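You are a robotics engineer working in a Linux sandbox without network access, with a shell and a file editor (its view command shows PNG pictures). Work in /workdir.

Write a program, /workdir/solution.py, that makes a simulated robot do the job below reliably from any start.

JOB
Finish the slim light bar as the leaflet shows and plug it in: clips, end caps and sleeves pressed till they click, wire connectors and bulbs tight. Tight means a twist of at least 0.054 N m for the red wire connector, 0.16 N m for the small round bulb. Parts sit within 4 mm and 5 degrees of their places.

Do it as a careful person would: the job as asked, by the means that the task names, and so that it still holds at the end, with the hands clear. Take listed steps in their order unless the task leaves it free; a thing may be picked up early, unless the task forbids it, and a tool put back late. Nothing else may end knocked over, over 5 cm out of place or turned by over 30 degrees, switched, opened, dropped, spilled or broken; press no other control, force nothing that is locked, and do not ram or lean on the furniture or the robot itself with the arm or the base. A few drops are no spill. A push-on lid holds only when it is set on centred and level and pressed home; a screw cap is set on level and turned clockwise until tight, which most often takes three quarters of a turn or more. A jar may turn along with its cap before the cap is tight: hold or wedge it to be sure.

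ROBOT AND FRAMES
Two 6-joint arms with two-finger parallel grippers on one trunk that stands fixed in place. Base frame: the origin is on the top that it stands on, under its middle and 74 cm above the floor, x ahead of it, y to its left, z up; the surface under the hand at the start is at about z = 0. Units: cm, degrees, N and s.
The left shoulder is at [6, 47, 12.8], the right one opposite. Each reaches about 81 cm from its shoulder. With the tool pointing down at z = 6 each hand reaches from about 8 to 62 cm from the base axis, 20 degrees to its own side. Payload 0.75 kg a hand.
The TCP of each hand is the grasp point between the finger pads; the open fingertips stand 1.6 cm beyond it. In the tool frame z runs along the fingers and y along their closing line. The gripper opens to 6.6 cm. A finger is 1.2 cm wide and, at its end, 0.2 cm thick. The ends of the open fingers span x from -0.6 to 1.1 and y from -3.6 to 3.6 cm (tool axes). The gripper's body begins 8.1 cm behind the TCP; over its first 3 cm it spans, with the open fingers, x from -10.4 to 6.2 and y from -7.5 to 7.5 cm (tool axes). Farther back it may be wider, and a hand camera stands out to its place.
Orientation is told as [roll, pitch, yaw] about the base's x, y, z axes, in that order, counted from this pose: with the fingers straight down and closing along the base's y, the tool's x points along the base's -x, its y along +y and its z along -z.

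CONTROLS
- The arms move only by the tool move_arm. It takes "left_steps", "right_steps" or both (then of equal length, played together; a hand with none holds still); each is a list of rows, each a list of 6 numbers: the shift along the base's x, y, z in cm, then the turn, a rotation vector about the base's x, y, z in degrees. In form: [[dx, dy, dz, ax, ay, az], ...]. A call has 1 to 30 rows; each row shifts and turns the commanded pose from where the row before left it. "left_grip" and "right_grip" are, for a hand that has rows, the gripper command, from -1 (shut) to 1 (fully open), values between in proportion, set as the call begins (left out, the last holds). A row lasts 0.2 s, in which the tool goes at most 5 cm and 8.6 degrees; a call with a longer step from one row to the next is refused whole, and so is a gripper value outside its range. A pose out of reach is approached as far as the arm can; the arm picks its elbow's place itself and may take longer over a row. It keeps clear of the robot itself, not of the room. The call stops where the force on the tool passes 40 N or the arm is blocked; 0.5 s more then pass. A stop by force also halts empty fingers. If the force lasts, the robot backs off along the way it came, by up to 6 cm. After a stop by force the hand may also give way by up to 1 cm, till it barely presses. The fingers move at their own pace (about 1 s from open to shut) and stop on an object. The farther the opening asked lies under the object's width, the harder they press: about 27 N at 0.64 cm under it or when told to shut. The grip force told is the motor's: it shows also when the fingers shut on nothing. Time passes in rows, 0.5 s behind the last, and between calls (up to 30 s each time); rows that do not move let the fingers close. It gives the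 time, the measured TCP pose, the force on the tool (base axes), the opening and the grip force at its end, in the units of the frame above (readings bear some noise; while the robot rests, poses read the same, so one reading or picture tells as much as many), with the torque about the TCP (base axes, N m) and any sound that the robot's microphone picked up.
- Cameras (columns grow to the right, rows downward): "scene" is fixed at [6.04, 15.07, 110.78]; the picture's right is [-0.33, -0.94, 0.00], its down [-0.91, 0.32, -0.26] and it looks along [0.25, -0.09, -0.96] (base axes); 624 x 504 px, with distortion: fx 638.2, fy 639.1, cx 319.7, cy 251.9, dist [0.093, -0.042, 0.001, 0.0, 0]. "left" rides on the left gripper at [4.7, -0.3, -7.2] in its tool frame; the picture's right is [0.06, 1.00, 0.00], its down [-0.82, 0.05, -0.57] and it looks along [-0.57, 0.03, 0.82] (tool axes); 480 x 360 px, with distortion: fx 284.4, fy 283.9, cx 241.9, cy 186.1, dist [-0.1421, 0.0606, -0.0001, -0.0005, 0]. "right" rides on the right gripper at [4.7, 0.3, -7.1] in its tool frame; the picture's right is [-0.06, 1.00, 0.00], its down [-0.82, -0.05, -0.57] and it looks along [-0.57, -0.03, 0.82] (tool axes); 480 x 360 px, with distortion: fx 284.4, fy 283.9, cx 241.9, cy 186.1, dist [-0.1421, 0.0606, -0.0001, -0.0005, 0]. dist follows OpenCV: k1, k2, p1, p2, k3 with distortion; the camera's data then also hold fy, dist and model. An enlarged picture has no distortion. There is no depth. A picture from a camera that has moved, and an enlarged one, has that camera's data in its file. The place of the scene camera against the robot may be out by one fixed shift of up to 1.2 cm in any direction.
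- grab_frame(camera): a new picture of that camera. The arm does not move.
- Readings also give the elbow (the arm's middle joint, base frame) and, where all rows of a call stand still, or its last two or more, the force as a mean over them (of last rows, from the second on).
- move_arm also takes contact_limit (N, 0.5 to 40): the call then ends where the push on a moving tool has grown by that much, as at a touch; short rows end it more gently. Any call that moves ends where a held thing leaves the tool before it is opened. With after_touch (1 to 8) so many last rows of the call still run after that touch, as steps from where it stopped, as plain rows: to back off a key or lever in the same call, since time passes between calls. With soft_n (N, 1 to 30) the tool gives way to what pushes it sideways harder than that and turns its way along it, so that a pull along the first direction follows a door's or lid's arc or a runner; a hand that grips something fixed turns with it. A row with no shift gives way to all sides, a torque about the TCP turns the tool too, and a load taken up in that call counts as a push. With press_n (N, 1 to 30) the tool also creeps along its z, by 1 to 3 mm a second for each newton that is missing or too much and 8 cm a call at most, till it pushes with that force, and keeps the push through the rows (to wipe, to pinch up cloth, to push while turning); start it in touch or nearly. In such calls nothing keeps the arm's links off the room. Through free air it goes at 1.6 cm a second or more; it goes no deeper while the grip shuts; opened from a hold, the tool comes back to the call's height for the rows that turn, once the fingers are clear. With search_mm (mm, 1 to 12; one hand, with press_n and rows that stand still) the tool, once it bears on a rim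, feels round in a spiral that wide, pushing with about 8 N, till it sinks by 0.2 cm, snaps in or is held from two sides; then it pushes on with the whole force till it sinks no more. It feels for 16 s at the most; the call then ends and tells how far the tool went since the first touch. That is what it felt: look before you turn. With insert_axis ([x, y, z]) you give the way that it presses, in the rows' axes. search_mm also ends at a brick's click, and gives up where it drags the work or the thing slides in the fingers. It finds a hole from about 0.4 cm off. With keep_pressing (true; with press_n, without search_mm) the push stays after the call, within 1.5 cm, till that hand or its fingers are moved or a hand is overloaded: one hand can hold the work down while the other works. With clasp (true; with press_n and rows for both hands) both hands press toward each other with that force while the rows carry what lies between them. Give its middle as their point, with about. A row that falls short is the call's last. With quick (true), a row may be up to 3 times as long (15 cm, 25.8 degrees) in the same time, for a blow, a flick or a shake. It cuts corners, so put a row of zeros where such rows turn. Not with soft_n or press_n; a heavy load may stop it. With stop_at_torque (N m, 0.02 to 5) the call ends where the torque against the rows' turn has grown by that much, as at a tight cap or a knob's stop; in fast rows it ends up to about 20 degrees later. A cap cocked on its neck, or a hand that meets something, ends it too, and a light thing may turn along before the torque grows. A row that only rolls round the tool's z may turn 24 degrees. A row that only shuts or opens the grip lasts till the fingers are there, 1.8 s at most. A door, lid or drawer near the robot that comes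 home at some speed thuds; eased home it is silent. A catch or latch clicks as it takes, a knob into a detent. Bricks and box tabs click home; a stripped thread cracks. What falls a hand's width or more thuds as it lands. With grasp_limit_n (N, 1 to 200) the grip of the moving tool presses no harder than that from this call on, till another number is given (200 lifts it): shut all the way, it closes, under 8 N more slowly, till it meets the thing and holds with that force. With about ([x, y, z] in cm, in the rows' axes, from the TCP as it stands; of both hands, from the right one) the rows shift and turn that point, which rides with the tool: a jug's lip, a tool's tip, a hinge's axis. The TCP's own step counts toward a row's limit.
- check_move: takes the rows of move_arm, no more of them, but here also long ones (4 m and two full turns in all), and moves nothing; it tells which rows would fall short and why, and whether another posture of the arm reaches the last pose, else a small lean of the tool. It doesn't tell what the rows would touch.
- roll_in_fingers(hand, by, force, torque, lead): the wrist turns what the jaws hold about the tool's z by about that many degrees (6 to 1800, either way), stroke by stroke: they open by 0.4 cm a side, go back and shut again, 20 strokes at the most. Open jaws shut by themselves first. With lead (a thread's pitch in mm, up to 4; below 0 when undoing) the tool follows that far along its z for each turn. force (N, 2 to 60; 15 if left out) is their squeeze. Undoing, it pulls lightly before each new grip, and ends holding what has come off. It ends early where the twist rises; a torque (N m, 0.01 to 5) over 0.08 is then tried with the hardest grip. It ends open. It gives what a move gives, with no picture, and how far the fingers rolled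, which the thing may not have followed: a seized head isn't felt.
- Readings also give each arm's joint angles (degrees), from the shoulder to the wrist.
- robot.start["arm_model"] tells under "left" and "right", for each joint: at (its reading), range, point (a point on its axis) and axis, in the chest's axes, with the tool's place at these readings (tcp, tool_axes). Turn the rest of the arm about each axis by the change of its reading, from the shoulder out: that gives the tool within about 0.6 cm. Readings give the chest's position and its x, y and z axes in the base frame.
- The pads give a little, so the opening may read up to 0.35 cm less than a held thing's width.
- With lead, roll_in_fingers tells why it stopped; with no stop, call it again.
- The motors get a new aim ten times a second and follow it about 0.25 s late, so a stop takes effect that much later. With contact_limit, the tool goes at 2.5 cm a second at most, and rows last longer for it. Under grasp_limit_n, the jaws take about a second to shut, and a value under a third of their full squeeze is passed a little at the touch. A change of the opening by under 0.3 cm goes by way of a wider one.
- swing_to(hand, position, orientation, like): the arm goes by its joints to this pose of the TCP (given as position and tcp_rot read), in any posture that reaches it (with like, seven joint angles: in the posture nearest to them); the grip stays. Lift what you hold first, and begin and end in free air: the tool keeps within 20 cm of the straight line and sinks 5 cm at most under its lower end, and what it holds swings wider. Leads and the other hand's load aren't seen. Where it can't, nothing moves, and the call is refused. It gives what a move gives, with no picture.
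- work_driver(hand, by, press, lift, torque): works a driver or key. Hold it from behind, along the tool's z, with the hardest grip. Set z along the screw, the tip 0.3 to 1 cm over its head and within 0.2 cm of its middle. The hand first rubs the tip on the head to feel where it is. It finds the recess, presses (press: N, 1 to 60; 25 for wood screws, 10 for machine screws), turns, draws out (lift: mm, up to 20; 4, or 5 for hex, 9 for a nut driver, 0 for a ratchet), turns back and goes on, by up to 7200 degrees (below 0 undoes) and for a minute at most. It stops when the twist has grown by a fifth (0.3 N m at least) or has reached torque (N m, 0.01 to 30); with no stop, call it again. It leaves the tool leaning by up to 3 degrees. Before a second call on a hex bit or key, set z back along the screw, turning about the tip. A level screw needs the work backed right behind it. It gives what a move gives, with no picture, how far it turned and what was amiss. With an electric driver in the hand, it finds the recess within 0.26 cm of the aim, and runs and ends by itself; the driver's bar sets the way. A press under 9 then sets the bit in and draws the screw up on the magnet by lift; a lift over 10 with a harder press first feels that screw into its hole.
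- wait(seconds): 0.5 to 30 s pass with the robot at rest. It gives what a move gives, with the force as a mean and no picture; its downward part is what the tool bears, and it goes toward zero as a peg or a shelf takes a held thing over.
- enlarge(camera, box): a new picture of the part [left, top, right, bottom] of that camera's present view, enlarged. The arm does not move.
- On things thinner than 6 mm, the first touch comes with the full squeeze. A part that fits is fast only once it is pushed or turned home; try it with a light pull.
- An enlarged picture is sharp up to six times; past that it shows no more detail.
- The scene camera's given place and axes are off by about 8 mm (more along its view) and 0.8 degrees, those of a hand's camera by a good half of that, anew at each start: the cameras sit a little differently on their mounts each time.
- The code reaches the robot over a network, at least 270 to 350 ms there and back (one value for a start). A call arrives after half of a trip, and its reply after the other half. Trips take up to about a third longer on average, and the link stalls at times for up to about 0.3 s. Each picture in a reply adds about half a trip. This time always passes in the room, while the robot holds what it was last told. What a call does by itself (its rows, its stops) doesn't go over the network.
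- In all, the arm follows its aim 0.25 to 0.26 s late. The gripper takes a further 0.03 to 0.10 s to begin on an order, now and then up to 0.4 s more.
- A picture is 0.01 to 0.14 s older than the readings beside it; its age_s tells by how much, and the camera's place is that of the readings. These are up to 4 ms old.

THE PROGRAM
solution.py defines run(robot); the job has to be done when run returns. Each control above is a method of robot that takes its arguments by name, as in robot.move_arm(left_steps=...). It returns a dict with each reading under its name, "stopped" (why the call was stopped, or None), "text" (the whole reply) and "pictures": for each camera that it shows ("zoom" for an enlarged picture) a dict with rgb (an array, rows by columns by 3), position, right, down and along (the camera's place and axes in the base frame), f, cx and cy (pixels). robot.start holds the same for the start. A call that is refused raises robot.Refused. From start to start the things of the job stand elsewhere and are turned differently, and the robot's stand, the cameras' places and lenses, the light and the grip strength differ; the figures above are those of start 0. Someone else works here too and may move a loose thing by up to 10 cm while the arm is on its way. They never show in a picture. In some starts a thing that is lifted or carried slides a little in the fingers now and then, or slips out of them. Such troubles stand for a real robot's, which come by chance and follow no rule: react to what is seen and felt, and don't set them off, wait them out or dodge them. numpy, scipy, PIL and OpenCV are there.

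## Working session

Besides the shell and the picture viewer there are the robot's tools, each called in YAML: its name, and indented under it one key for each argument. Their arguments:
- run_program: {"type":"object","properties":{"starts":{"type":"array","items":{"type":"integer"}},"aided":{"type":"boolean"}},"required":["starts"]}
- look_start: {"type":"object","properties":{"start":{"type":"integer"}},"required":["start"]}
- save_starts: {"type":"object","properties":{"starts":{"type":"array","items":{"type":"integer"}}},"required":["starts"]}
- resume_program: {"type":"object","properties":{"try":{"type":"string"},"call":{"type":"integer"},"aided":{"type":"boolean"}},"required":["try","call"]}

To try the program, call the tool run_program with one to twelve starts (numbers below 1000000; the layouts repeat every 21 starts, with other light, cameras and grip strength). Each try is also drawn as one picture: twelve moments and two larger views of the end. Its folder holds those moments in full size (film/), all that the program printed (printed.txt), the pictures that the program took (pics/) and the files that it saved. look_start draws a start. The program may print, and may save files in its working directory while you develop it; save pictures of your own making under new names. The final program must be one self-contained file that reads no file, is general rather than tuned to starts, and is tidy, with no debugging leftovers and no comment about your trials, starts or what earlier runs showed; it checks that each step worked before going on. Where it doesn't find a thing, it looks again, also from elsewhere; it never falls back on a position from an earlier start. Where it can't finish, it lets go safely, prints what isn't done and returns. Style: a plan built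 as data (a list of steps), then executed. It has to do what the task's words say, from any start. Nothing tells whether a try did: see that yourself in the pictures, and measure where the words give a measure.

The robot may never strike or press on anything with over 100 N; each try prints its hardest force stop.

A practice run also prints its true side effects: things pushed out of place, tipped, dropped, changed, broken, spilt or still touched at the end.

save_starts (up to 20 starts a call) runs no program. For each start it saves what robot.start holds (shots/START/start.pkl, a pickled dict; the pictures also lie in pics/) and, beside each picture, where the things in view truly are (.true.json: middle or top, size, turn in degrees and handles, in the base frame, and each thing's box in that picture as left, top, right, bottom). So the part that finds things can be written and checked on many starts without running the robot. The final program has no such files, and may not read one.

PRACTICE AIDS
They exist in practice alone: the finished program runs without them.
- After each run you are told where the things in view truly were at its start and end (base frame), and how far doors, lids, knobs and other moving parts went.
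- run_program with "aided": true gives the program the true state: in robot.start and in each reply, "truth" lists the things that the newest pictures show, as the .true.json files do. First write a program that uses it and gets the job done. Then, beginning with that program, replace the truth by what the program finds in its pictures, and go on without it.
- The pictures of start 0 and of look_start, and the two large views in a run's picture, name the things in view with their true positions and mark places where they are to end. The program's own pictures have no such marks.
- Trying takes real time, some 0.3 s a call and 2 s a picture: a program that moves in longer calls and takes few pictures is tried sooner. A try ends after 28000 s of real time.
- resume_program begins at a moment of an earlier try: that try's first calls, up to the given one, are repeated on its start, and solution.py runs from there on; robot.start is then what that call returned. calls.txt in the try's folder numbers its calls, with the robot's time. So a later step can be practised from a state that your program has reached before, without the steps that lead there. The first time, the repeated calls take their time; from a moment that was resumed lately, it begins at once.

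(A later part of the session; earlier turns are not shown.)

run_program:
  starts: [57,59,60,61,55,53,44,45]
  aided: true

```text
start 57: the program ran to its end; ended at 255 s after 107 calls; force stops 0; side effects: none; picture: runs/055_start57/film.png
truly, at the start (base frame, cm): brass cover middle [26.0, 0.5, 2.7], turned 92.0 degrees; yellow cord clip middle [21.8, 37.1, 1.9], turned -96.0 degrees; black end cap middle [46.1, 48.5, 1.8], turned -127.0 degrees; yellow cord clip middle [30.3, 31.0, 1.9], turned -90.0 degrees; red wire connector middle [45.6, 33.7, 2.1], turned -6.0 degrees; black end cap middle [47.7, -35.6, 2.7], turned -92.0 degrees; brass sleeve middle [43.9, -0.8, 2.0], turned -179.0 degrees; small round bulb middle [36.6, 37.5, 4.9], turned 158.0 degrees; brass sleeve middle [46.8, -9.7, 2.0], turned 64.0 degrees; small round bulb middle [45.8, 22.3, 4.9], turned -90.0 degrees; brass sleeve middle [45.8, -18.5, 2.0], turned -90.0 degrees; small round bulb middle [45.8, 14.0, 4.9], turned -90.0 degrees; brass sleeve middle [34.1, -37.3, 1.8], turned 59.0 degrees; small round bulb middle [58.2, 28.7, 4.0], turned 77.0 degrees; light bar plug middle [23.6, -27.9, 1.7], turned 180.0 degrees; slim light bar middle [35.8, -0.9, 4.4], turned -90.0 degrees
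truly, at the end (base frame, cm): brass cover middle [35.9, 3.4, 3.9], turned 90.0 degrees; yellow cord clip middle [21.8, 37.1, 1.9], turned -96.0 degrees; black end cap middle [35.8, 27.7, 4.1], turned -90.0 degrees; yellow cord clip middle [30.3, 31.0, 1.9], turned -90.0 degrees; red wire connector middle [45.6, 33.7, 2.1], turned -6.0 degrees; black end cap middle [35.8, -20.6, 4.1], turned -90.0 degrees; brass sleeve middle [43.9, -0.8, 2.0], turned -179.0 degrees; small round bulb middle [36.6, 37.5, 4.9], turned 158.0 degrees; brass sleeve middle [46.8, -9.7, 2.0], turned 64.0 degrees; small round bulb middle [45.8, 22.3, 4.9], turned -90.0 degrees; brass sleeve middle [45.8, -18.5, 2.0], turned -90.0 degrees; small round bulb middle [45.8, 14.0, 4.9], turned -90.0 degrees; brass sleeve middle [34.1, -37.3, 1.8], turned 59.0 degrees; small round bulb middle [58.2, 28.7, 4.0], turned 77.0 degrees; light bar plug middle [23.6, -27.9, 1.7], turned 180.0 degrees; slim light bar middle [35.8, -0.9, 4.4], turned -90.0 degrees

start 59: the program ran to its end; ended at 347 s after 138 calls; force stops 0; side effects: none; picture: runs/055_start59/film.png
truly, at the start (base frame, cm): brass cover middle [25.8, -6.5, 2.7], turned -90.0 degrees; yellow cord clip middle [23.0, 22.9, 1.9], turned -90.0 degrees; red wire connector middle [17.5, -7.0, 1.2], turned -97.0 degrees; black end cap middle [44.2, 17.7, 2.7], turned -88.0 degrees; yellow cord clip middle [30.3, 21.0, 1.9], turned -90.0 degrees; red wire connector middle [37.2, 30.3, 1.2], turned 92.0 degrees; black end cap middle [58.0, -50.1, 1.8], turned 149.0 degrees; brass sleeve middle [45.8, -11.9, 2.0], turned -90.0 degrees; small round bulb middle [37.2, 36.0, 4.0], turned 94.0 degrees; brass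 sleeve middle [45.8, -20.2, 2.0], turned -90.0 degrees; small round bulb middle [58.4, 28.2, 4.0], turned -123.0 degrees; brass sleeve middle [45.8, -28.5, 2.0], turned -90.0 degrees; small round bulb middle [48.7, 6.1, 4.9], turned -70.0 degrees; brass sleeve middle [47.3, -50.9, 1.1], turned 152.0 degrees; small round bulb middle [45.8, -4.3, 4.9], turned -90.0 degrees; light bar plug middle [23.6, -37.9, 1.7], turned 180.0 degrees
truly, at the end (base frame, cm): brass cover middle [35.8, -6.5, 3.9], turned -90.0 degrees; yellow cord clip middle [23.0, 22.9, 1.9], turned -90.0 degrees; red wire connector middle [17.5, -7.0, 1.2], turned -97.0 degrees; black end cap middle [35.8, 17.6, 4.1], turned -90.0 degrees; yellow cord clip middle [30.3, 21.0, 1.9], turned -90.0 degrees; red wire connector middle [37.2, 30.3, 1.2], turned 92.0 degrees; black end cap middle [35.8, -30.7, 4.1], turned 90.0 degrees; brass sleeve middle [45.8, -11.9, 2.0], turned -90.0 degrees; small round bulb middle [37.2, 36.0, 4.0], turned 94.0 degrees; brass sleeve middle [45.8, -20.2, 2.0], turned -90.0 degrees; small round bulb middle [58.4, 28.2, 4.0], turned -123.0 degrees; brass sleeve middle [45.8, -28.5, 2.0], turned -90.0 degrees; small round bulb middle [48.7, 6.1, 4.9], turned -70.0 degrees; brass sleeve middle [47.3, -50.9, 1.1], turned 152.0 degrees; small round bulb middle [45.8, -4.3, 4.9], turned -90.0 degrees; light bar plug middle [23.6, -37.9, 1.7], turned 180.0 degrees

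start 60: the program ran to its end; ended at 282 s after 124 calls; force stops 1, the hardest at 42 N; side effects: none; picture: runs/055_start60/film.png
truly, at the start (base frame, cm): brass cover middle [19.9, -2.3, 2.6], turned 71.0 degrees; yellow cord clip middle [22.4, 27.5, 1.9], turned -121.0 degrees; red wire connector middle [13.6, 30.3, 1.2], turned 128.0 degrees; black end cap middle [37.7, 32.5, 2.7], turned 98.0 degrees; yellow cord clip middle [32.4, 27.7, 1.9], turned -176.0 degrees; red wire connector middle [57.8, 24.2, 1.2], turned -114.0 degrees; black end cap middle [53.1, -32.9, 2.4], turned -106.0 degrees; brass sleeve middle [45.8, -6.9, 2.0], turned -90.0 degrees; small round bulb middle [27.6, 41.1, 4.0], turned -42.0 degrees; brass sleeve middle [45.8, -15.2, 2.0], turned -90.0 degrees; small round bulb middle [49.6, 32.6, 4.9], turned 171.0 degrees; brass sleeve middle [45.8, -23.5, 2.0], turned -90.0 degrees; small round bulb middle [45.8, 9.0, 4.9], turned -90.0 degrees; brass sleeve middle [45.8, -31.8, 2.0], turned -90.0 degrees; small round bulb middle [45.8, 0.7, 4.9], turned -90.0 degrees; light bar plug middle [23.6, -32.9, 1.7], turned 180.0 degrees
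truly, at the end (base frame, cm): brass cover middle [35.8, -1.6, 3.9], turned 90.0 degrees; yellow cord clip middle [22.4, 27.5, 1.9], turned -121.0 degrees; red wire connector middle [13.6, 30.3, 1.2], turned 128.0 degrees; black end cap middle [35.8, 22.7, 4.1], turned 90.0 degrees; yellow cord clip middle [32.4, 27.7, 1.9], turned -176.0 degrees; red wire connector middle [57.8, 24.2, 1.2], turned -114.0 degrees; black end cap middle [35.8, -25.6, 4.1], turned -90.0 degrees; brass sleeve middle [45.8, -6.9, 2.0], turned -90.0 degrees; small round bulb middle [27.6, 41.1, 4.0], turned -42.0 degrees; small round bulb middle [49.6, 32.6, 4.9], turned 171.0 degrees; brass sleeve middle [45.8, -23.5, 2.0], turned -90.0 degrees; small round bulb middle [45.8, 9.0, 4.9], turned -90.0 degrees; brass sleeve middle [45.8, -31.8, 2.0], turned -90.0 degrees; small round bulb middle [45.8, 0.7, 4.9], turned -90.0 degrees; light bar plug middle [23.6, -32.9, 1.7], turned 180.0 degrees; slim light bar middle [35.8, -5.9, 4.4], turned -90.0 degrees

start 61: the program ran to its end; ended at 252 s after 100 calls; force stops 0; side effects: none; picture: runs/055_start61/film.png
truly, at the start (base frame, cm): brass cover middle [25.8, -1.5, 2.7], turned -90.0 degrees; yellow cord clip middle [18.8, 26.6, 1.2], turned -88.0 degrees; red wire connector middle [19.0, 40.6, 1.2], turned 169.0 degrees; black end cap middle [27.1, 40.3, 1.8], turned 123.0 degrees; yellow cord clip middle [30.3, 26.0, 1.9], turned -90.0 degrees; red wire connector middle [34.3, 42.5, 1.2], turned 121.0 degrees; black end cap middle [48.5, -42.1, 2.5], turned 152.0 degrees; brass sleeve middle [45.8, -6.9, 2.0], turned -90.0 degrees; small round bulb middle [40.8, 39.4, 4.0], turned -87.0 degrees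; brass sleeve middle [49.1, -14.2, 2.0], turned 89.0 degrees; small round bulb middle [56.8, 38.0, 4.0], turned 89.0 degrees; brass sleeve middle [45.8, -23.5, 2.0], turned -90.0 degrees; small round bulb middle [49.0, 9.1, 4.9], turned -36.0 degrees; brass sleeve middle [45.8, -31.8, 2.0], turned -90.0 degrees; small round bulb middle [45.8, 0.7, 4.9], turned -90.0 degrees; light bar plug middle [23.6, -32.9, 1.7], turned 180.0 degrees
truly, at the end (base frame, cm): brass cover middle [35.8, -1.5, 3.9], turned -90.0 degrees; yellow cord clip middle [18.8, 26.6, 1.2], turned -88.0 degrees; red wire connector middle [19.0, 40.6, 1.2], turned 169.0 degrees; black end cap middle [35.8, 22.6, 4.1], turned 90.0 degrees; yellow cord clip middle [30.3, 26.0, 1.9], turned -90.0 degrees; red wire connector middle [34.3, 42.5, 1.2], turned 121.0 degrees; black end cap middle [35.8, -25.7, 4.1], turned 90.0 degrees; brass sleeve middle [45.8, -6.9, 2.0], turned -90.0 degrees; small round bulb middle [40.8, 39.4, 4.0], turned -87.0 degrees; small round bulb middle [56.8, 38.0, 4.0], turned 89.0 degrees; brass sleeve middle [45.8, -23.5, 2.0], turned -90.0 degrees; small round bulb middle [49.0, 9.1, 4.9], turned -36.0 degrees; small round bulb middle [45.8, 0.7, 4.9], turned -90.0 degrees; light bar plug middle [23.6, -32.9, 1.7], turned 180.0 degrees; slim light bar middle [35.8, -5.9, 4.4], turned -90.0 degrees; light bar kit board middle [36.3, -3.5, 1.2], turned -90.0 degrees

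start 55: the program ran to its end; ended at 312 s after 116 calls; force stops 0; side effects: none; picture: runs/055_start55/film.png
truly, at the start (base frame, cm): brass cover middle [25.8, -1.5, 2.7], turned -90.0 degrees; yellow cord clip middle [14.2, 27.4, 1.0], turned 56.0 degrees; red wire connector middle [19.9, 22.4, 1.2], turned 137.0 degrees; black end cap middle [21.6, 42.4, 1.8], turned -44.0 degrees; yellow cord clip middle [33.8, 29.1, 1.9], turned 2.0 degrees; red wire connector middle [52.9, 30.4, 1.2], turned -115.0 degrees; black end cap middle [53.2, -31.1, 2.3], turned 140.0 degrees; brass sleeve middle [44.4, -8.3, 2.0], turned -100.0 degrees; small round bulb middle [47.6, 13.2, 4.9], turned 93.0 degrees; brass sleeve middle [45.8, -15.2, 2.0], turned -90.0 degrees; small round bulb middle [39.3, 40.6, 4.0], turned 125.0 degrees; brass sleeve middle [45.8, -23.5, 2.0], turned -90.0 degrees; small round bulb middle [54.5, 37.6, 4.0], turned 116.0 degrees; brass sleeve middle [45.8, -31.8, 2.0], turned -90.0 degrees; small round bulb middle [44.0, 3.3, 4.9], turned 104.0 degrees; light bar plug middle [23.6, -32.9, 1.7], turned 180.0 degrees
truly, at the end (base frame, cm): brass cover middle [35.8, -1.5, 3.9], turned -90.0 degrees; yellow cord clip middle [14.2, 27.4, 1.0], turned 56.0 degrees; red wire connector middle [19.9, 22.4, 1.2], turned 137.0 degrees; black end cap middle [35.8, 22.7, 4.1], turned -90.0 degrees; yellow cord clip middle [33.8, 29.1, 1.9], turned 2.0 degrees; red wire connector middle [52.9, 30.4, 1.2], turned -115.0 degrees; black end cap middle [35.8, -25.6, 4.1], turned -90.0 degrees; brass sleeve middle [44.4, -8.3, 2.0], turned -100.0 degrees; small round bulb middle [47.6, 13.2, 4.9], turned 93.0 degrees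; brass sleeve middle [45.8, -15.2, 2.0], turned -90.0 degrees; small round bulb middle [39.3, 40.6, 4.0], turned 125.0 degrees; brass sleeve middle [45.8, -23.5, 2.0], turned -90.0 degrees; small round bulb middle [54.5, 37.6, 4.0], turned 116.0 degrees; brass sleeve middle [45.8, -31.8, 2.0], turned -90.0 degrees; small round bulb middle [44.0, 3.3, 4.9], turned 104.0 degrees; light bar plug middle [23.6, -32.9, 1.7], turned 180.0 degrees

start 53: the program ran to its end; ended at 266 s after 107 calls; force stops 0; side effects: none; picture: runs/055_start53/film.png
truly, at the start (base frame, cm): brass cover middle [17.8, 8.3, 2.5], turned 67.0 degrees; yellow cord clip middle [20.0, 35.7, 1.3], turned 90.0 degrees; red wire connector middle [21.2, 45.3, 1.2], turned 27.0 degrees; black end cap middle [38.5, 39.8, 2.7], turned 179.0 degrees; yellow cord clip middle [35.2, 37.9, 1.9], turned 18.0 degrees; red wire connector middle [36.2, 46.2, 1.2], turned -15.0 degrees; black end cap middle [56.2, -24.2, 1.8], turned 106.0 degrees; brass sleeve middle [43.4, 1.9, 2.0], turned 5.0 degrees; small round bulb middle [47.2, 30.9, 4.9], turned 45.0 degrees; brass sleeve middle [45.8, -5.2, 2.0], turned -90.0 degrees; small round bulb middle [39.3, 55.0, 4.0], turned -172.0 degrees; brass sleeve middle [45.8, -13.5, 2.0], turned -90.0 degrees; small round bulb middle [45.8, 19.0, 4.9], turned -90.0 degrees; brass sleeve middle [45.8, -21.8, 2.0], turned -90.0 degrees; small round bulb middle [45.8, 10.7, 4.9], turned -90.0 degrees; light bar plug middle [23.6, -22.9, 1.7], turned 180.0 degrees
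truly, at the end (base frame, cm): brass cover middle [35.8, 8.7, 3.9], turned 90.0 degrees; yellow cord clip middle [20.0, 35.7, 1.3], turned 90.0 degrees; red wire connector middle [21.2, 45.3, 1.2], turned 27.0 degrees; black end cap middle [35.8, 32.7, 4.1], turned 90.0 degrees; yellow cord clip middle [35.2, 37.9, 1.9], turned 18.0 degrees; red wire connector middle [36.2, 46.2, 1.2], turned -15.0 degrees; black end cap middle [35.8, -15.6, 4.1], turned 90.0 degrees; brass sleeve middle [43.4, 1.9, 2.0], turned 5.0 degrees; small round bulb middle [47.2, 30.9, 4.9], turned 45.0 degrees; brass sleeve middle [45.8, -5.2, 2.0], turned -90.0 degrees; small round bulb middle [39.3, 55.0, 4.0], turned -172.0 degrees; brass sleeve middle [45.8, -13.5, 2.0], turned -90.0 degrees; small round bulb middle [45.8, 19.0, 4.9], turned -90.0 degrees; brass sleeve middle [45.8, -21.8, 2.0], turned -90.0 degrees; small round bulb middle [45.8, 10.7, 4.9], turned -90.0 degrees; light bar plug middle [23.6, -22.9, 1.7], turned 180.0 degrees

start 44: the program ran to its end; ended at 422 s after 190 calls; force stops 1, the hardest at 40 N; side effects: none; picture: runs/055_start44/film.png
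truly, at the start (base frame, cm): brass cover middle [25.8, -6.5, 2.7], turned -90.0 degrees; yellow cord clip middle [24.8, 21.0, 1.9], turned -90.0 degrees; red wire connector middle [19.8, 21.9, 1.2], turned -58.0 degrees; black end cap middle [52.0, 28.1, 2.5], turned 124.0 degrees; yellow cord clip middle [30.3, 21.0, 1.9], turned -90.0 degrees; red wire connector middle [45.0, 26.3, 2.1], turned -136.0 degrees; black end cap middle [50.4, -47.7, 2.4], turned -138.0 degrees; brass sleeve middle [45.8, -11.9, 2.0], turned -90.0 degrees; small round bulb middle [52.2, 37.0, 4.0], turned -130.0 degrees; brass sleeve middle [48.3, -20.3, 2.0], turned -157.0 degrees; small round bulb middle [39.0, 35.0, 4.0], turned 20.0 degrees; brass sleeve middle [45.8, -28.5, 2.0], turned -90.0 degrees; small round bulb middle [47.7, 9.8, 4.9], turned -9.0 degrees; brass sleeve middle [45.8, -36.8, 2.0], turned -90.0 degrees; small round bulb middle [45.8, -4.3, 4.9], turned -90.0 degrees; light bar kit board middle [36.3, -8.5, 1.2], turned -90.0 degrees
truly, at the end (base frame, cm): brass cover middle [35.6, -6.6, 3.9], turned -90.0 degrees; yellow cord clip middle [24.7, 21.0, 1.9], turned -90.0 degrees; red wire connector middle [19.8, 21.9, 1.2], turned -58.0 degrees; black end cap middle [35.4, 17.6, 4.1], turned 90.0 degrees; yellow cord clip middle [30.2, 21.0, 1.9], turned -90.0 degrees; red wire connector middle [44.8, 26.3, 2.1], turned -136.0 degrees; black end cap middle [35.7, -30.7, 4.1], turned -90.0 degrees; brass sleeve middle [45.7, -11.9, 2.0], turned -90.0 degrees; small round bulb middle [52.2, 37.0, 4.0], turned -130.0 degrees; brass sleeve middle [48.2, -20.3, 2.0], turned -156.0 degrees; small round bulb middle [39.0, 35.0, 4.0], turned 20.0 degrees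; brass sleeve middle [45.7, -28.5, 2.0], turned -90.0 degrees; small round bulb middle [47.6, 9.8, 4.9], turned -8.0 degrees; brass sleeve middle [45.8, -36.8, 2.0], turned -90.0 degrees; small round bulb middle [45.7, -4.3, 4.9], turned -90.0 degrees; light bar plug middle [23.6, -37.9, 1.7], turned -180.0 degrees

start 45: the program ran to its end; ended at 256 s after 105 calls; force stops 0; side effects: none; picture: runs/055_start45/film.png
truly, at the start (base frame, cm): brass cover middle [25.8, 8.5, 2.7], turned -90.0 degrees; yellow cord clip middle [28.6, 53.3, 1.0], turned -31.0 degrees; black end cap middle [36.4, 39.5, 2.7], turned 103.0 degrees; yellow cord clip middle [30.3, 36.0, 1.9], turned -90.0 degrees; red wire connector middle [15.0, 20.9, 1.2], turned 117.0 degrees; black end cap middle [46.5, -36.0, 1.8], turned -149.0 degrees; brass sleeve middle [45.8, 3.1, 2.0], turned -90.0 degrees; small round bulb middle [45.8, 35.6, 4.9], turned -90.0 degrees; brass sleeve middle [45.8, -5.2, 2.0], turned -90.0 degrees; small round bulb middle [54.9, 36.3, 4.0], turned -164.0 degrees; brass sleeve middle [45.8, -13.5, 2.0], turned -90.0 degrees; small round bulb middle [15.1, 27.9, 4.0], turned 49.0 degrees; brass sleeve middle [45.2, -24.8, 2.0], turned -24.0 degrees; small round bulb middle [45.8, 10.7, 4.9], turned -90.0 degrees; light bar plug middle [23.6, -22.9, 1.7], turned 180.0 degrees; light bar kit board middle [36.3, 6.5, 1.2], turned -90.0 degrees
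truly, at the end (base frame, cm): brass cover middle [35.8, 8.6, 3.9], turned -90.0 degrees; yellow cord clip middle [28.6, 53.3, 1.0], turned -31.0 degrees; black end cap middle [35.8, 32.6, 4.1], turned 90.0 degrees; red wire connector middle [15.0, 20.9, 1.2], turned 117.0 degrees; black end cap middle [35.8, -15.7, 4.1], turned -90.0 degrees; brass sleeve middle [45.8, 3.1, 2.0], turned -90.0 degrees; small round bulb middle [45.8, 35.6, 4.9], turned -90.0 degrees; brass sleeve middle [45.8, -5.2, 2.0], turned -90.0 degrees; small round bulb middle [54.9, 36.3, 4.0], turned -164.0 degrees; brass sleeve middle [45.8, -13.5, 2.0], turned -90.0 degrees; small round bulb middle [15.1, 27.9, 4.0], turned 49.0 degrees; brass sleeve middle [45.2, -24.8, 2.0], turned -24.0 degrees; small round bulb middle [45.8, 10.7, 4.9], turned -90.0 degrees; light bar plug middle [23.6, -22.9, 1.7], turned 180.0 degrees; slim light bar middle [35.8, 4.1, 4.4], turned -90.0 degrees; light bar kit board middle [36.3, 6.5, 1.2], turned -90.0 degrees
```

```bash
cd /workdir/runs; for d in 055_*; do echo "== $d"; grep -E "STEP|TROUBLE|set on|settled|heard|latches|stopped" $d/log.txt | cut -c1-330; done
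```

```text
== 055_start44
27 68s STEP 4 end cap [ 0.   24.15  2.33] try 0 real 274
74 192s       >> move_arm {'stopped': 'stopped in row 9 (left hand): the force on the tool passed its limit at 40 N (the readings are from after the stop); the commanded pose is now the measured one'}
105 241s TROUBLE the end cap did not go home
112 256s STEP 4 end cap [ 0.   24.15  2.33] try 1 real 570
138 318s       >> move_arm {'heard': 'snap'}
143 327s STEP 5 end cap [  0.   -24.15   2.33] try 0 real 645
164 371s       >> move_arm {'heard': 'snap'}
169 380s STEP 6 cover [0.   0.   2.09] try 0 real 702
186 415s set on [-0.17 -0.13  2.47 -0.18  0.95 -0.08] 
188 417s    settled [('0.84/161', array([-0.07, -0.08,  0.05, -0.12, -1.25,  0.34])), ('0.84/161', array([-0.07, -0.08,  0.05, -0.13, -1.26,  0.34])), ('0.69/123', array([-0.08,  0.23,  0.07, -0.28, -0.97,  0.34]))] 
== 055_start45
27 68s STEP 4 end cap [ 0.   24.15  2.33] try 0 real 185
50 145s       >> move_arm {'heard': 'snap'}
51 146s       >> move_arm {'heard': 'pop'}
52 149s       >> move_arm {'heard': 'snap'}
55 154s STEP 5 end cap [  0.   -24.15   2.33] try 0 real 274
78 201s       >> move_arm {'heard': 'snap'}
83 210s STEP 6 cover [0.   0.   2.09] try 0 real 350
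101 249s set on [ 0.04  0.06  3.02 -0.24 -0.3  -0.07] true-est [-0.04  0.03 -0.01] yaw -90.0/179.9 tilt 1.0/0.4
103 252s    settled [('0.81/170', array([ 0.07,  0.01, -0.01, -0.02, -0.95, -0.04])), ('0.81/170', array([ 0.07,  0.01, -0.  ,  0.01, -0.8 , -0.04])), ('0.81/168', array([ 0.04,  0.01,  0.01,  0.05, -0.28, -0.04]))] true-est [-0.04  0.09  0.02] yaw -90.0/180.0 tilt 0.0/0.9
== 055_start53
34 116s STEP 4 end cap [ 0.   24.15  2.33] try 0 real 229
54 157s       >> move_arm {'heard': 'snap'}
59 165s STEP 5 end cap [  0.   -24.15   2.33] try 0 real 295
80 212s       >> move_arm {'heard': 'snap'}
85 220s STEP 6 cover [0.   0.   2.09] try 0 real 372
103 259s set on [-0.03  0.11  2.74  0.07  0.45  0.03] true-est [ 0.01  0.09 -0.03] yaw 90.0/-180.0 tilt 1.0/0.5
105 261s    settled [('0.90/163', array([ 0.05,  0.19, -0.01, -0.18, -0.06,  0.07])), ('0.90/164', array([ 0.05,  0.19, -0.01, -0.16, -0.03,  0.07])), ('0.69/151', array([ 0.09,  0.07,  0.26,  1.12,  0.41, -0.24]))] true-est [-0.05  0.    0.02] yaw 90.0/-179.9 tilt 0.0/0.2
== 055_start55
35 121s STEP 4 end cap [ 0.   24.15  2.33] try 0 real 328
56 189s       >> move_arm {'heard': 'snap'}
59 194s       >> move_arm {'heard': 'pop'}
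62 200s       >> move_arm {'heard': 'snap'}
65 205s STEP 5 end cap [  0.   -24.15   2.33] try 0 real 420
90 261s       >> move_arm {'heard': 'snap'}
95 270s STEP 6 cover [0.   0.   2.09] try 0 real 507
112 305s set on [-0.03 -0.03  2.66 -0.1   0.69  0.15] true-est [ 0.01  0.03 -0.05] yaw -90.0/0.1 tilt 1.0/0.7
114 307s    settled [('0.80/165', array([ 0.03, -0.03,  0.01, -0.11, -0.13,  0.17])), ('0.80/164', array([ 0.03, -0.04,  0.01, -0.13, -0.16,  0.17])), ('0.80/164', array([ 0.03, -0.04,  0.02, -0.16, -0.16,  0.17]))] true-est [-0.02  0.03  0.  ] yaw -90.0/0.2 tilt 0.0/0.2
== 055_start57
27 66s STEP 4 end cap [ 0.   24.15  2.33] try 0 real 249
52 146s       >> move_arm {'heard': 'snap'}
57 154s STEP 5 end cap [  0.   -24.15   2.33] try 0 real 337
80 199s       >> move_arm {'heard': 'snap'}
85 208s STEP 6 cover [0.   0.   2.09] try 0 real 407
103 248s set on [-0.01 -0.05  2.75 -0.17  0.73 -0.03] true-est [ 0.09 -0.05 -0.04] yaw 90.0/180.0 tilt 0.0/0.7
105 250s    settled [('0.86/149', array([ 0.09, -0.03, -0.  , -0.16,  0.22, -0.02])), ('0.86/149', array([ 0.09, -0.03,  0.  , -0.14,  0.22, -0.02])), ('0.51/92', array([-0.1 ,  0.01,  0.65, -0.04, -0.42, -0.05]))] true-est [-0.   -0.07  0.01] yaw 90.0/180.0 tilt 0.0/0.3
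== 055_start59
62 194s STEP 4 end cap [ 0.   24.15  2.33] try 0 real 302
82 236s       >> move_arm {'heard': 'snap'}
87 244s STEP 5 end cap [  0.   -24.15   2.33] try 0 real 370
112 296s       >> move_arm {'heard': 'snap'}
117 305s STEP 6 cover [0.   0.   2.09] try 0 real 454
134 339s set on [-0.07 -0.01  2.63  0.04  0.45  0.15] true-est [-0.05 -0.09 -0.02] yaw -90.0/0.1 tilt 1.0/0.4
136 342s    settled [('0.90/161', array([-0.03, -0.08, -0.  ,  0.08,  0.32,  0.2 ])), ('0.90/161', array([-0.04, -0.08,  0.  ,  0.07,  0.34,  0.2 ])), ('0.76/157', array([-0.03,  0.09,  0.03, -0.33,  0.05,  0.17]))] true-est [0.02 0.09 0.01] yaw -90.0/0.2 tilt 0.0/0.3
== 055_start60
27 67s STEP 4 end cap [ 0.   24.15  2.33] try 0 real 195
52 147s       >> move_arm {'stopped': 'stopped in row 10 (left hand): the force on the tool passed its limit at 42 N (the readings are from after the stop); the commanded pose is now the measured one'}
70 175s       >> move_arm {'heard': 'snap'}
75 184s STEP 5 end cap [  0.   -24.15   2.33] try 0 real 343
98 232s       >> move_arm {'heard': 'snap'}
103 240s STEP 6 cover [0.   0.   2.09] try 0 real 417
120 275s set on [-0.1  -0.06  2.81  0.    0.25  0.15] true-est [-0.   -0.04 -0.  ] yaw 90.0/0.2 tilt 1.0/0.2
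122 277s    settled [('0.84/175', array([ 0.03, -0.04, -0.02, -0.04, -0.15, -0.03])), ('0.84/175', array([ 0.03, -0.04, -0.01, -0.07, -0.18, -0.03])), ('0.83/173', array([ 0.03, -0.04, -0.  , -0.1 , -0.22, -0.03]))] true-est [-0.03 -0.06  0.03] yaw 90.0/-0.0 tilt 0.0/0.2
== 055_start61
27 69s STEP 4 end cap [ 0.   24.15  2.33] try 0 real 174
48 145s       >> move_arm {'heard': 'snap'}
53 153s STEP 5 end cap [  0.   -24.15   2.33] try 0 real 261
74 201s       >> move_arm {'heard': 'snap'}
75 202s       >> move_arm {'heard': 'pop'}
76 204s       >> move_arm {'heard': 'snap'}
79 209s STEP 6 cover [0.   0.   2.09] try 0 real 331
96 245s set on [ 0.02  0.03  2.73  0.16 -0.21 -0.02] true-est [-0.01 -0.03 -0.02] yaw -90.0/-0.0 tilt 1.0/0.3
98 247s    settled [('0.91/171', array([-0.  , -0.04,  0.  ,  0.05,  0.21, -0.03])), ('0.91/171', array([-0.  , -0.05,  0.01,  0.03,  0.23, -0.03])), ('0.85/169', array([ 0.03,  0.03,  0.01, -0.08, -0.53, -0.04]))] true-est [-0.    0.05  0.  ] yaw -90.0/-0.0 tilt 0.0/0.2
```

```bash
cd /workdir/runs; awk '$1>=27 && $1<=143' 055_start44/log.txt | grep -v -E "  bar |follow" | cut -c1-200
```

```text
27 68s survey 
27 68s checkpoint 4 call 27
27 68s STEP 4 end cap [ 0.   24.15  2.33] try 0 real 274
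27 68s route end cap [16.09 34.3   1.86] L0(1)
30 110s    sight 0.60 [-0.36  0.32  0.04  2.47 -1.39 -4.49] 
32 113s    sight 0.71 [ 0.15 -0.08  0.45  0.52 -6.63 -0.19] 
35 121s    gripped 1.56 21.9 [ 0.03 -0.02  0.04  0.17 -0.16  0.09]
37 124s    feel narrow 0.54 wide 0.43 [ 1.05  0.   -0.47  0.29 24.16  1.36]
37 124s    feel 0.54/87/3.7 [-0.22  0.    0.02  0.07 -7.05  0.48] 
37 124s poise 0.3 [ 0.   24.15  2.33  0.    0.    0.  ]
39 129s    feel narrow 0.20 wide 0.55 [-0.96  0.02  0.62 -0.57 -4.86 -0.51]
39 129s    feel 0.59/86/0.4 [-0.96  0.03  0.63 -0.51 -4.9  -0.88] 
41 132s    feel 0.61/90/0.3 [ 0.    0.01  0.02  0.03  0.06 -0.08] 
43 136s    feel 0.62/90/0.8 [-0.03 -0.02  0.01 -0.1  -0.17  0.55] 
43 136s poised [ 0.48 -0.23  2.5  -1.04 -1.15 -0.45] [-41.84  22.14  88.13  -4.47  78.1  -38.74]
44 139s push 0 [ 0.33 -0.14  2.47 -0.73 -0.71  0.17] [-2.9  3.1  8.3] False
45 139s    feel 0.64/94/0.4 [ 0.01  0.01 -0.    0.04  0.05 -0.19] 
45 139s felt [ 0.31 -0.12  2.48 -0.7  -0.62  0.39]
46 142s push 4 [ 0.16 -0.14  2.45 -0.61 -0.43  0.07] [-1.2  2.4 11.3] False
47 142s    feel 0.66/96/0.1 [-0.   -0.    0.01  0.02  0.01 -0.05] 
47 142s felt [ 0.2  -0.14  2.41 -0.63 -0.47  0.09]
48 146s push 9 [ 0.2  -0.09  2.13 -0.42 -0.36  0.37] [ 6.2 -4.4 13.9] False
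49 146s    feel 0.65/95/0.4 [-0.04 -0.01 -0.01 -0.03 -0.21  0.17] 
49 146s felt [ 0.21 -0.12  2.14 -0.43 -0.56  0.2 ]
50 150s push 9 [ 0.11 -0.11  1.88 -0.43 -0.47  0.13] [10.8 -7.3 14.1] False
51 150s    feel 0.65/95/0.6 [-0.02 -0.01 -0.06 -0.03 -0.18  0.04] 
51 150s felt [ 0.18 -0.12  1.95 -0.38 -0.6   0.13]
52 154s push 9 [ 0.22 -0.09  1.71 -0.47 -0.61  0.28] [-4.1  6.9  8.5] False
53 154s    feel 0.59/86/0.6 [ 0.02 -0.01 -0.03  0.03  0.07 -0.22] 
53 154s felt [ 0.19 -0.12  1.74 -0.43 -0.52  0.48]
54 157s push 9 [ 0.17 -0.12  1.55 -0.53 -0.55  0.13] [ 1.1  0.6 13.1] False
55 157s    feel 0.58/85/0.6 [-0.06 -0.01 -0.03  0.02 -0.36 -0.18] 
55 157s felt [ 0.26 -0.14  1.55 -0.5  -0.92  0.32]
56 161s push 9 [ 0.29 -0.13  1.36 -0.61 -0.65  0.15] [ 5.5 -3.4 11.2] False
57 161s    feel 0.58/83/0.5 [-0.07 -0.   -0.04  0.02 -0.38 -0.12] 
57 161s felt [ 0.35 -0.12  1.38 -0.6  -0.98  0.25]
58 165s push 9 [ 0.33 -0.11  1.17 -0.5  -0.78  0.24] [ 3.8 -2.3 12.1] False
59 165s    feel 0.58/82/0.7 [-0.07 -0.02 -0.02 -0.02 -0.39  0.02] 
59 165s felt [ 0.41 -0.12  1.16 -0.47 -1.21  0.22]
60 169s push 9 [ 0.38 -0.1   1.14 -0.87 -0.83  0.2 ] [ 5.3 -1.8 10.1] False
61 169s    feel 0.58/82/0.2 [ 0.   -0.01  0.    0.01  0.04 -0.01] 
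61 169s felt [ 0.39 -0.09  1.14 -0.88 -0.78  0.24]
63 172s    feel 0.58/83/0.2 [ 0.01  0.   -0.01  0.03  0.07 -0.05] 
63 172s poise 0.3 [ 0.   24.15  2.33  0.    0.    0.  ]
65 175s    feel 0.58/82/0.4 [ 0.01 -0.01 -0.01 -0.    0.06  0.04] 
67 178s    feel 0.57/80/0.1 [-0.    0.    0.    0.   -0.06  0.03] 
69 181s    feel 0.54/75/1.3 [-0.18 -0.02 -0.05 -0.1  -1.03  0.35] 
69 181s poised [ 0.62  0.07  1.67 -0.34 -1.75 -0.07] [-41.5   23.02  88.89  -5.04  78.09 -38.39]
70 185s push 0 [ 0.63  0.21  1.13 -0.15 -0.87  0.18] [ 5.1  1.8 -1.2] False
71 185s    feel narrow 0.34 wide 0.55 [ 0.34  0.01 -0.84 -0.73  0.61  2.21]
71 185s    feel 0.37/33/0.4 [ 0.34  0.01 -0.88 -0.79  0.65  2.37] 
71 185s felt [ 0.5   0.22  2.11  0.08 -0.28 -2.27]
72 189s push 4 [ 0.4   0.09  2.05 -0.11 -0.55  0.14] [10.9 -3.9 11.7] False
73 189s    feel 0.38/35/0.3 [0.   0.   0.01 0.03 0.02 0.26] 
73 189s felt [ 0.44  0.05  2.01 -0.27 -0.56 -0.05]
74 192s       >> move_arm {'stopped': 'stopped in row 9 (left hand): the force on the tool passed its limit at 40 N (the readings are from after the stop); the commanded pose is now the measured one'}
74 192s push 9 [ 0.42  0.03  2.03 -0.52 -0.74  0.63] [ 1.2 -0.7  1.9] False
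75 192s    feel 0.38/35/0.3 [ 0.01 -0.   -0.03 -0.08 -0.05  0.01] 
75 192s felt [ 0.44  0.04  2.06 -0.42 -0.82  0.6 ]
77 195s    feel 0.38/35/0.2 [ 0.01  0.   -0.02 -0.02  0.12  0.05] 
77 195s poise 0.8 [ 0.   24.15  2.33  0.    0.    0.  ]
79 198s    feel 0.41/37/0.3 [ 0.01 -0.   -0.01 -0.07  0.08  0.21] 
81 201s    feel 0.38/35/0.4 [ 0.02  0.   -0.04 -0.03  0.07  0.14] 
83 204s    feel 0.56/90/0.8 [ 0.01  0.01 -0.04  0.25 -0.   -0.66] 
83 204s poised [ 0.41  0.08  2.16 -0.43 -0.62  0.7 ] [-41.22  23.13  89.98  -5.91  76.63 -40.74]
84 208s push 0 [ 0.39  0.05  2.16 -0.53 -0.75  0.33] [11.4 -3.4 12. ] False
85 208s    feel narrow 0.37 wide 0.41 [ 0.04 -0.01 -0.12  0.01  0.22  0.64]
85 208s    feel 0.37/34/0.5 [ 0.01 -0.   -0.04 -0.11 -0.09  0.33] 
85 208s felt [ 0.39  0.04  2.22 -0.5  -0.81  0.  ]
86 211s push 4 [ 0.37  0.01  2.22 -0.49 -0.89  0.21] [ 8.7 -2.2 11.9] False
87 211s    feel 0.57/92/1.1 [ 0.04  0.01 -0.12  0.11  0.34 -0.07] 
87 211s felt [ 0.37  0.03  2.33 -0.6  -0.53  0.3 ]
88 215s push 9 [ 0.34 -0.01  2.32 -0.66 -0.81  0.64] [ 7.9 -1.3 12.7] False
89 215s    feel 0.57/95/1.0 [ 0.03  0.01 -0.11  0.07 -0.03 -0.22] 
89 215s felt [ 0.36  0.02  2.46 -0.63 -0.84  0.83]
91 218s    feel 0.57/94/0.4 [ 0.01  0.   -0.04 -0.   -0.04 -0.22] 
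91 218s poise 0.8 [ 0.   24.15  2.33  0.    0.    0.  ]
93 221s    feel 0.60/99/2.4 [ 0.06  0.03  0.08  1.03  0.31 -1.86] 
95 224s    feel 0.63/105/0.5 [-0.    0.01  0.02  0.23  0.05 -0.38] 
97 227s    feel 0.62/104/0.7 [ 0.02  0.   -0.08 -0.   -0.02 -0.03] 
97 227s poised [ 0.12 -0.04  2.5  -0.67 -0.43  0.08] [-42.14  23.22  89.72  -4.83  77.14 -38.78]
98 231s push 0 [ 0.12 -0.13  2.48 -0.57 -0.63 -0.14] [14.1 -6.4 17. ] False
99 231s    feel 0.61/103/1.0 [ 0.03  0.   -0.12  0.04 -0.01 -0.04] 
99 231s felt [ 0.11 -0.1   2.62 -0.6  -0.62 -0.07]
100 234s push 4 [ 0.08 -0.14  2.63 -0.59 -0.7   0.23] [ 0.2  4.5 12.7] False
101 234s    feel 0.61/102/0.6 [ 0.01  0.   -0.06  0.2  -0.04 -0.17] 
101 234s felt [ 0.09 -0.13  2.68 -0.76 -0.73  0.41]
102 238s push 9 [ 0.04 -0.14  2.67 -0.48 -0.55 -0.07] [ 7.8  0.3 14.5] False
103 238s    feel 0.63/106/0.7 [ 0.05  0.   -0.05  0.01  0.21 -0.32] 
103 238s felt [ 0.03 -0.14  2.74 -0.41 -0.33  0.28]
105 241s    feel 0.62/105/0.2 [ 0.01 -0.   -0.02  0.01 -0.02 -0.07] 
105 241s TROUBLE the end cap did not go home
106 243s poise inf [ 16.    34.69   0.5    3.29 -14.    33.37]
112 256s STEP 4 end cap [ 0.   24.15  2.33] try 1 real 570
118 272s seek there [15.22 34.84  4.51] 0.15522027335092242
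118 272s seek near [(array([15.85, 33.61,  2.67]), np.float64(0.64))]
118 272s route end cap [15.85 33.61  2.67] L5d(3)
120 282s    sight 0.79 [-0.05  0.05 -0.02 -0.47  0.23 -0.8 ] 
122 286s    sight 0.77 [-0.01  0.03 -0.03  0.96  0.7   0.6 ] 
125 294s    gripped 1.53 22.3 [-0.04  0.02  0.    0.06  0.01  0.  ]
127 296s    feel narrow 0.46 wide 0.81 [-0.1  -0.    1.01 -0.24  3.28 -0.33]
127 296s    feel 0.81/119/0.0 [-0.1  -0.    1.01 -0.23  3.28 -0.34] 
127 296s poise 0.3 [ 0.   24.15  2.33  0.    0.    0.  ]
129 302s    feel 0.85/125/0.4 [-0.02  0.01  0.01 -0.21 -0.63  0.11] 
131 306s    feel 0.85/126/0.2 [ 0.    0.01  0.01 -0.14  0.03 -0.04] 
133 309s    feel 0.84/123/0.3 [-0.02  0.01  0.03 -0.08 -0.19  0.05] 
133 309s poised [ 0.05  0.05  1.24  0.12 -0.09  0.  ] [-48.74  14.26 102.25  10.23  59.14 -51.09]
134 312s push 0 [-0.02  0.05  0.62  0.05  0.1   0.25] [-3.4  3.9 -1.9] False
135 312s    feel 0.82/121/0.2 [ 0.02 -0.   -0.   -0.    0.29 -0.1 ] 
135 312s felt [ 0.02 -0.01  0.61  0.    0.3   0.16]
136 315s push 0 [ 0.05 -0.01 -0.01 -0.09  0.05 -0.17] [-2.4  0.9 -2.2] False
137 315s    feel 0.85/124/0.2 [-0.01  0.    0.03 -0.06 -0.09  0.02] 
137 315s felt [-0.    0.05 -0.04  0.01  0.13 -0.18]
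138 318s       >> move_arm {'heard': 'snap'}
138 318s push 4 [-0.    0.01 -0.13  0.02  0.13 -0.07] [-6.4  6.6 -4.7] True
140 322s confirm 6 [-0.   -0.01 -0.15  0.12 -0.06 -0.04] 1.5 True 
143 327s checkpoint 5 call 143
143 327s STEP 5 end cap [  0.   -24.15   2.33] try 0 real 645
143 327s route end cap [ 14.58 -41.27   2.53] R0(1)
```

```bash
cd /workdir/runs; awk '$1>=27 && $1<=75' 055_start60/log.txt | grep -v -E "  bar |follow" | cut -c1-200
```

```text
27 67s survey 
27 67s checkpoint 4 call 27
27 67s STEP 4 end cap [ 0.   24.15  2.33] try 0 real 195
27 67s route end cap [ 1.81 33.87  2.77] L0(0)
30 107s    sight 0.56 [-0.01  0.12  0.03  0.02  0.04 -0.59] true-est [ 0.09  0.01 -0.05] yaw 98.0/7.5 tilt 0.0/0.2
32 110s    sight 0.53 [ 0.12 -0.01 -0.03  0.04  0.19  0.8 ] true-est [-0.03  0.02 -0.02] yaw 98.0/8.3 tilt 0.0/0.3
35 118s    gripped 1.55 33.2 [-0.1   0.07  0.04 -0.02 -0.04 -0.01]
37 120s    feel narrow 0.67 wide 0.78 [ -0.93  -0.18   0.73   3.06 -11.52  -0.41]
37 120s    feel 0.78/148/0.1 [ -0.94  -0.18   0.73   3.1  -11.64  -0.42] true-est [-0.62  0.05  0.79] yaw 98.0/9.1 tilt 2.0/12.0
37 120s poise 0.4 [ 0.   24.15  2.33  0.    0.    0.  ]
39 124s    feel 0.75/142/0.4 [ 0.05  0.01 -0.01  0.03  0.15  0.02] true-est [-0.35  0.09  0.8 ] yaw 90.0/0.1 tilt 12.0/0.5
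41 127s    feel 0.75/135/0.3 [-0.03 -0.    0.    0.04 -0.48 -0.09] true-est [-0.41  0.04  0.86] yaw 90.0/0.0 tilt 11.0/0.4
43 130s    feel 0.74/135/0.2 [-0.01 -0.    0.    0.07 -0.13 -0.1 ] true-est [-0.44  0.01  0.82] yaw 90.0/0.2 tilt 12.0/0.1
43 130s poised [-0.06  0.05  1.25  0.08 -0.12  0.19] [-38.23  18.79  96.18  -1.23  76.53 -36.5 ]
44 133s push 0 [-0.09  0.1   0.83 -0.13  0.14 -0.14] [-0.9  1.6 -1.4] False
45 133s    feel 0.72/131/0.0 [ 0.    0.   -0.   -0.03  0.05 -0.02] true-est [-0.43  0.06  0.82] yaw 89.0/-0.1 tilt 12.0/0.2
45 133s felt [-0.07  0.09  0.85 -0.13  0.12 -0.07]
46 136s push 0 [ 0.09 -0.02  0.7  -0.51 -0.39  0.05] [ 1.7 -1.5  4.2] False
47 136s    feel 0.78/140/0.8 [ 0.02 -0.01 -0.05 -0.1  -0.69  0.05] true-est [-0.35  0.06  0.82] yaw 89.0/-0.1 tilt 10.0/1.2
47 136s felt [ 0.08 -0.02  0.75 -0.34 -1.11 -0.08]
48 140s push 4 [ 0.04 -0.06  0.58 -0.56 -0.33 -0.06] [ 1.9 -1.2  2.2] False
49 140s    feel 0.79/146/2.5 [ 0.08 -0.02 -0.2   0.04 -2.05  0.17] true-est [-0.26  0.13  0.7 ] yaw 89.0/-0.3 tilt 7.0/2.4
49 140s felt [ 0.04 -0.1   0.78 -0.61 -2.35 -0.3 ]
50 143s push 9 [-0.07 -0.15  0.44 -0.38  0.06  0.14] [ 7.8 -6.4  5.2] False
51 143s    feel 0.73/138/2.8 [ 0.18  0.03 -0.26  0.33  1.6  -0.42] true-est [-0.26  0.07  0.45] yaw 90.0/0.7 tilt 2.0/1.7
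51 143s felt [-0.19 -0.13  0.72 -0.53  1.6   0.7 ]
52 147s       >> move_arm {'stopped': 'stopped in row 10 (left hand): the force on the tool passed its limit at 42 N (the readings are from after the stop); the commanded pose is now the measured one'
52 147s push 14 [-0.09 -0.16  0.68 -0.58 -0.21  0.1 ] [-4.2  3.1 -0.8] False
53 147s    feel 0.79/148/3.7 [ 0.05 -0.03 -0.14 -0.63 -4.14  1.26] true-est [-0.15  0.07  0.36] yaw 89.0/-1.4 tilt 3.0/4.3
53 147s felt [-0.12 -0.23  0.81 -0.33 -4.27 -1.42]
55 150s    feel 0.82/86/0.8 [-0.03  0.04 -0.01 -0.27 -0.9  -0.41] true-est [-0.13  0.09  0.41] yaw 90.0/-0.0 tilt 6.0/0.8
55 150s poise 0.4 [ 0.   24.15  2.33  0.    0.    0.  ]
57 153s    feel 0.81/85/0.2 [-0.01  0.01 -0.01 -0.1  -0.31 -0.07] true-est [-0.08  0.06  0.37] yaw 90.0/0.0 tilt 6.0/0.3
59 156s    feel 0.78/81/0.3 [ 0.01 -0.    0.02  0.06  0.29  0.06] true-est [-0.1   0.1   0.37] yaw 90.0/-0.0 tilt 7.0/0.6
61 159s    feel 0.78/81/0.5 [ 0.03 -0.    0.04  0.09  0.67  0.02] true-est [-0.1   0.01  0.38] yaw 90.0/0.2 tilt 6.0/0.8
61 159s poised [-0.13  0.05  1.19  0.17  0.78  0.18] [-35.94  23.17  91.96  -4.82  81.55 -34.18]
62 163s push 0 [-0.1  -0.05  0.84 -0.17  0.15 -0.04] [ 4.3 -2.5  3.2] False
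63 163s    feel 0.80/84/0.8 [ 0.06  0.01  0.06  0.11  0.15 -0.26] true-est [-0.02  0.1   0.46] yaw 90.0/0.2 tilt 4.0/0.3
63 163s felt [-0.18 -0.05  0.81 -0.19  0.26  0.21]
64 166s push 0 [ 0.01 -0.09  0.34 -0.37 -0.08 -0.08] [ 3.6 -2.5 -0.5] False
65 166s    feel 0.82/85/0.5 [ 0.03  0.    0.04  0.03 -0.1  -0.06] true-est [0.05 0.03 0.47] yaw 90.0/0.0 tilt 3.0/0.5
65 166s felt [-0.04 -0.1   0.3  -0.37 -0.26  0.01]
66 169s push 0 [-0.04 -0.11  0.14 -0.18 -0.06 -0.04] [-0.6  0.9 -0.2] False
67 169s    feel 0.83/86/0.0 [-0.   -0.    0.    0.01 -0.04  0.02] true-est [0.02 0.05 0.54] yaw 90.0/-0.0 tilt 3.0/0.2
67 169s felt [-0.02 -0.1   0.13 -0.19 -0.15 -0.03]
68 172s push 4 [-0.02 -0.07 -0.36 -0.2   0.23 -0.01] [-3.4  2.  -6.6] False
69 172s    feel 0.83/86/0.1 [-0.01 -0.   -0.01 -0.02 -0.17  0.02] true-est [0.03 0.04 0.49] yaw 90.0/-0.1 tilt 3.0/0.2
69 172s felt [-0.04 -0.09 -0.32 -0.22  0.05 -0.07]
70 175s       >> move_arm {'heard': 'snap'}
70 175s push 9 [ 0.01 -0.11 -0.5  -0.49 -0.17  0.05] [ 0.8 -1.3 -4.3] True
72 179s confirm 6 [ 0.   -0.1  -0.5  -0.12  0.15  0.01] 1.55 True true-est [-0.01  0.04  0.47] yaw 90.0/0.0 tilt 1.0/0.2
75 184s checkpoint 5 call 75
75 184s STEP 5 end cap [  0.   -24.15   2.33] try 0 real 343
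75 184s route end cap [ 17.32 -31.47   2.12] R0(1)
```

```bash
cd /workdir/dev; cat sh.py; ls ../runs/055_start60/ov | tr '\n' ' '; ls ../runs/055_start60/pics | head -30 | tr '\n' ' '; python3 sh.py 055_start60/ov 32 37 39 43 57 69
```

```text
# usage: sh.py run [n|list of picture numbers] : contact sheet of the program's pictures
import sys,glob,cv2,numpy as np,os
from PIL import Image
d='/workdir/runs/'+sys.argv[1]+('/' if '/' in sys.argv[1] else '/pics/')
fs=sorted(glob.glob(d+'*.png')+glob.glob(d+'*.jpg'),key=lambda f:int(os.path.basename(f).split('_')[0]))
a=sys.argv[2:]
if len(a)==1 and a[0].startswith('-'): fs=fs[int(a[0]):]
elif a: fs=[f for f in fs if str(int(os.path.basename(f).split('_')[0])) in a]
n=len(fs); cols=1 if n==1 else 2 if n<=4 else 3 if n<=9 else 4
sc=min(1500/cols/480,2.2); ims=[]
for f in fs:
    im=np.array(Image.open(f).convert('RGB')); im=(255*(im/255)**0.8).astype(np.uint8); k=min(sc*480/im.shape[1],sc*360/im.shape[0]); im=cv2.resize(im,None,fx=k,fy=k,interpolation=cv2.INTER_CUBIC)
    cv2.putText(im,os.path.basename(f),(4,16),0,0.5,(255,255,0),1,cv2.LINE_AA); ims.append(im)
h=max(i.shape[0] for i in ims);w=max(i.shape[1] for i in ims);W=np.zeros((h*((n+cols-1)//cols),w*cols,3),np.uint8)
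for k,i in enumerate(ims): W[k//cols*h:k//cols*h+i.shape[0],k%cols*w:k%cols*w+i.shape[1]]=i
Image.fromarray(W).save('/workdir/pics/a.png')
030_bar.jpg 030_sight.jpg 032_bar.jpg 032_sight.jpg 037_bar.jpg 037_feel.jpg 039_bar.jpg 039_feel.jpg 041_bar.jpg 041_feel.jpg 043_bar.jpg 043_feel.jpg 045_bar.jpg 045_feel.jpg 047_bar.jpg 047_feel.jpg 049_bar.jpg 049_feel.jpg 051_bar.jpg 051_feel.jpg 053_bar.jpg 053_feel.jpg 055_bar.jpg 055_feel.jpg 057_bar.jpg 057_feel.jpg 059_bar.jpg 059_feel.jpg 061_bar.jpg 061_feel.jpg 063_bar.jpg 063_feel.jpg 065_bar.jpg 065_feel.jpg 067_bar.jpg 067_feel.jpg 069_bar.jpg 069_feel.jpg 078_bar.jpg 078_sight.jpg 080_bar.jpg 080_sight.jpg 085_bar.jpg 085_feel.jpg 087_bar.jpg 087_feel.jpg 089_bar.jpg 089_feel.jpg 091_bar.jpg 091_feel.jpg 093_bar.jpg 093_feel.jpg 095_bar.jpg 095_feel.jpg 097_bar.jpg 097_feel.jpg 105_bar.jpg 105_sight.jpg 107_bar.jpg 107_sight.jpg 112_bar.jpg 112_feel.jpg 114_bar.jpg 114_feel.jpg 116_bar.jpg 116_feel.jpg 118_bar.jpg 118_feel.jpg 120_bar.jpg 120_feel.jpg 122_bar.jpg 122_settled.jpg 000_left.json 000_left.png 000_right.json 000_right.png 000_scene.json 000_scene.png 004_right.json 004_right.png 006_right.json 006_right.png 009_right.json 009_right.png 012_right.json 012_right.png 014_right.json 014_right.png 017_right.json 017_right.png 023_left.json 023_left.png 025_left.json 025_left.png 028_left.json 028_left.png 031_left.json 031_left.png 033_left.json 033_left.png 036_left.json 036_left.png 
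```

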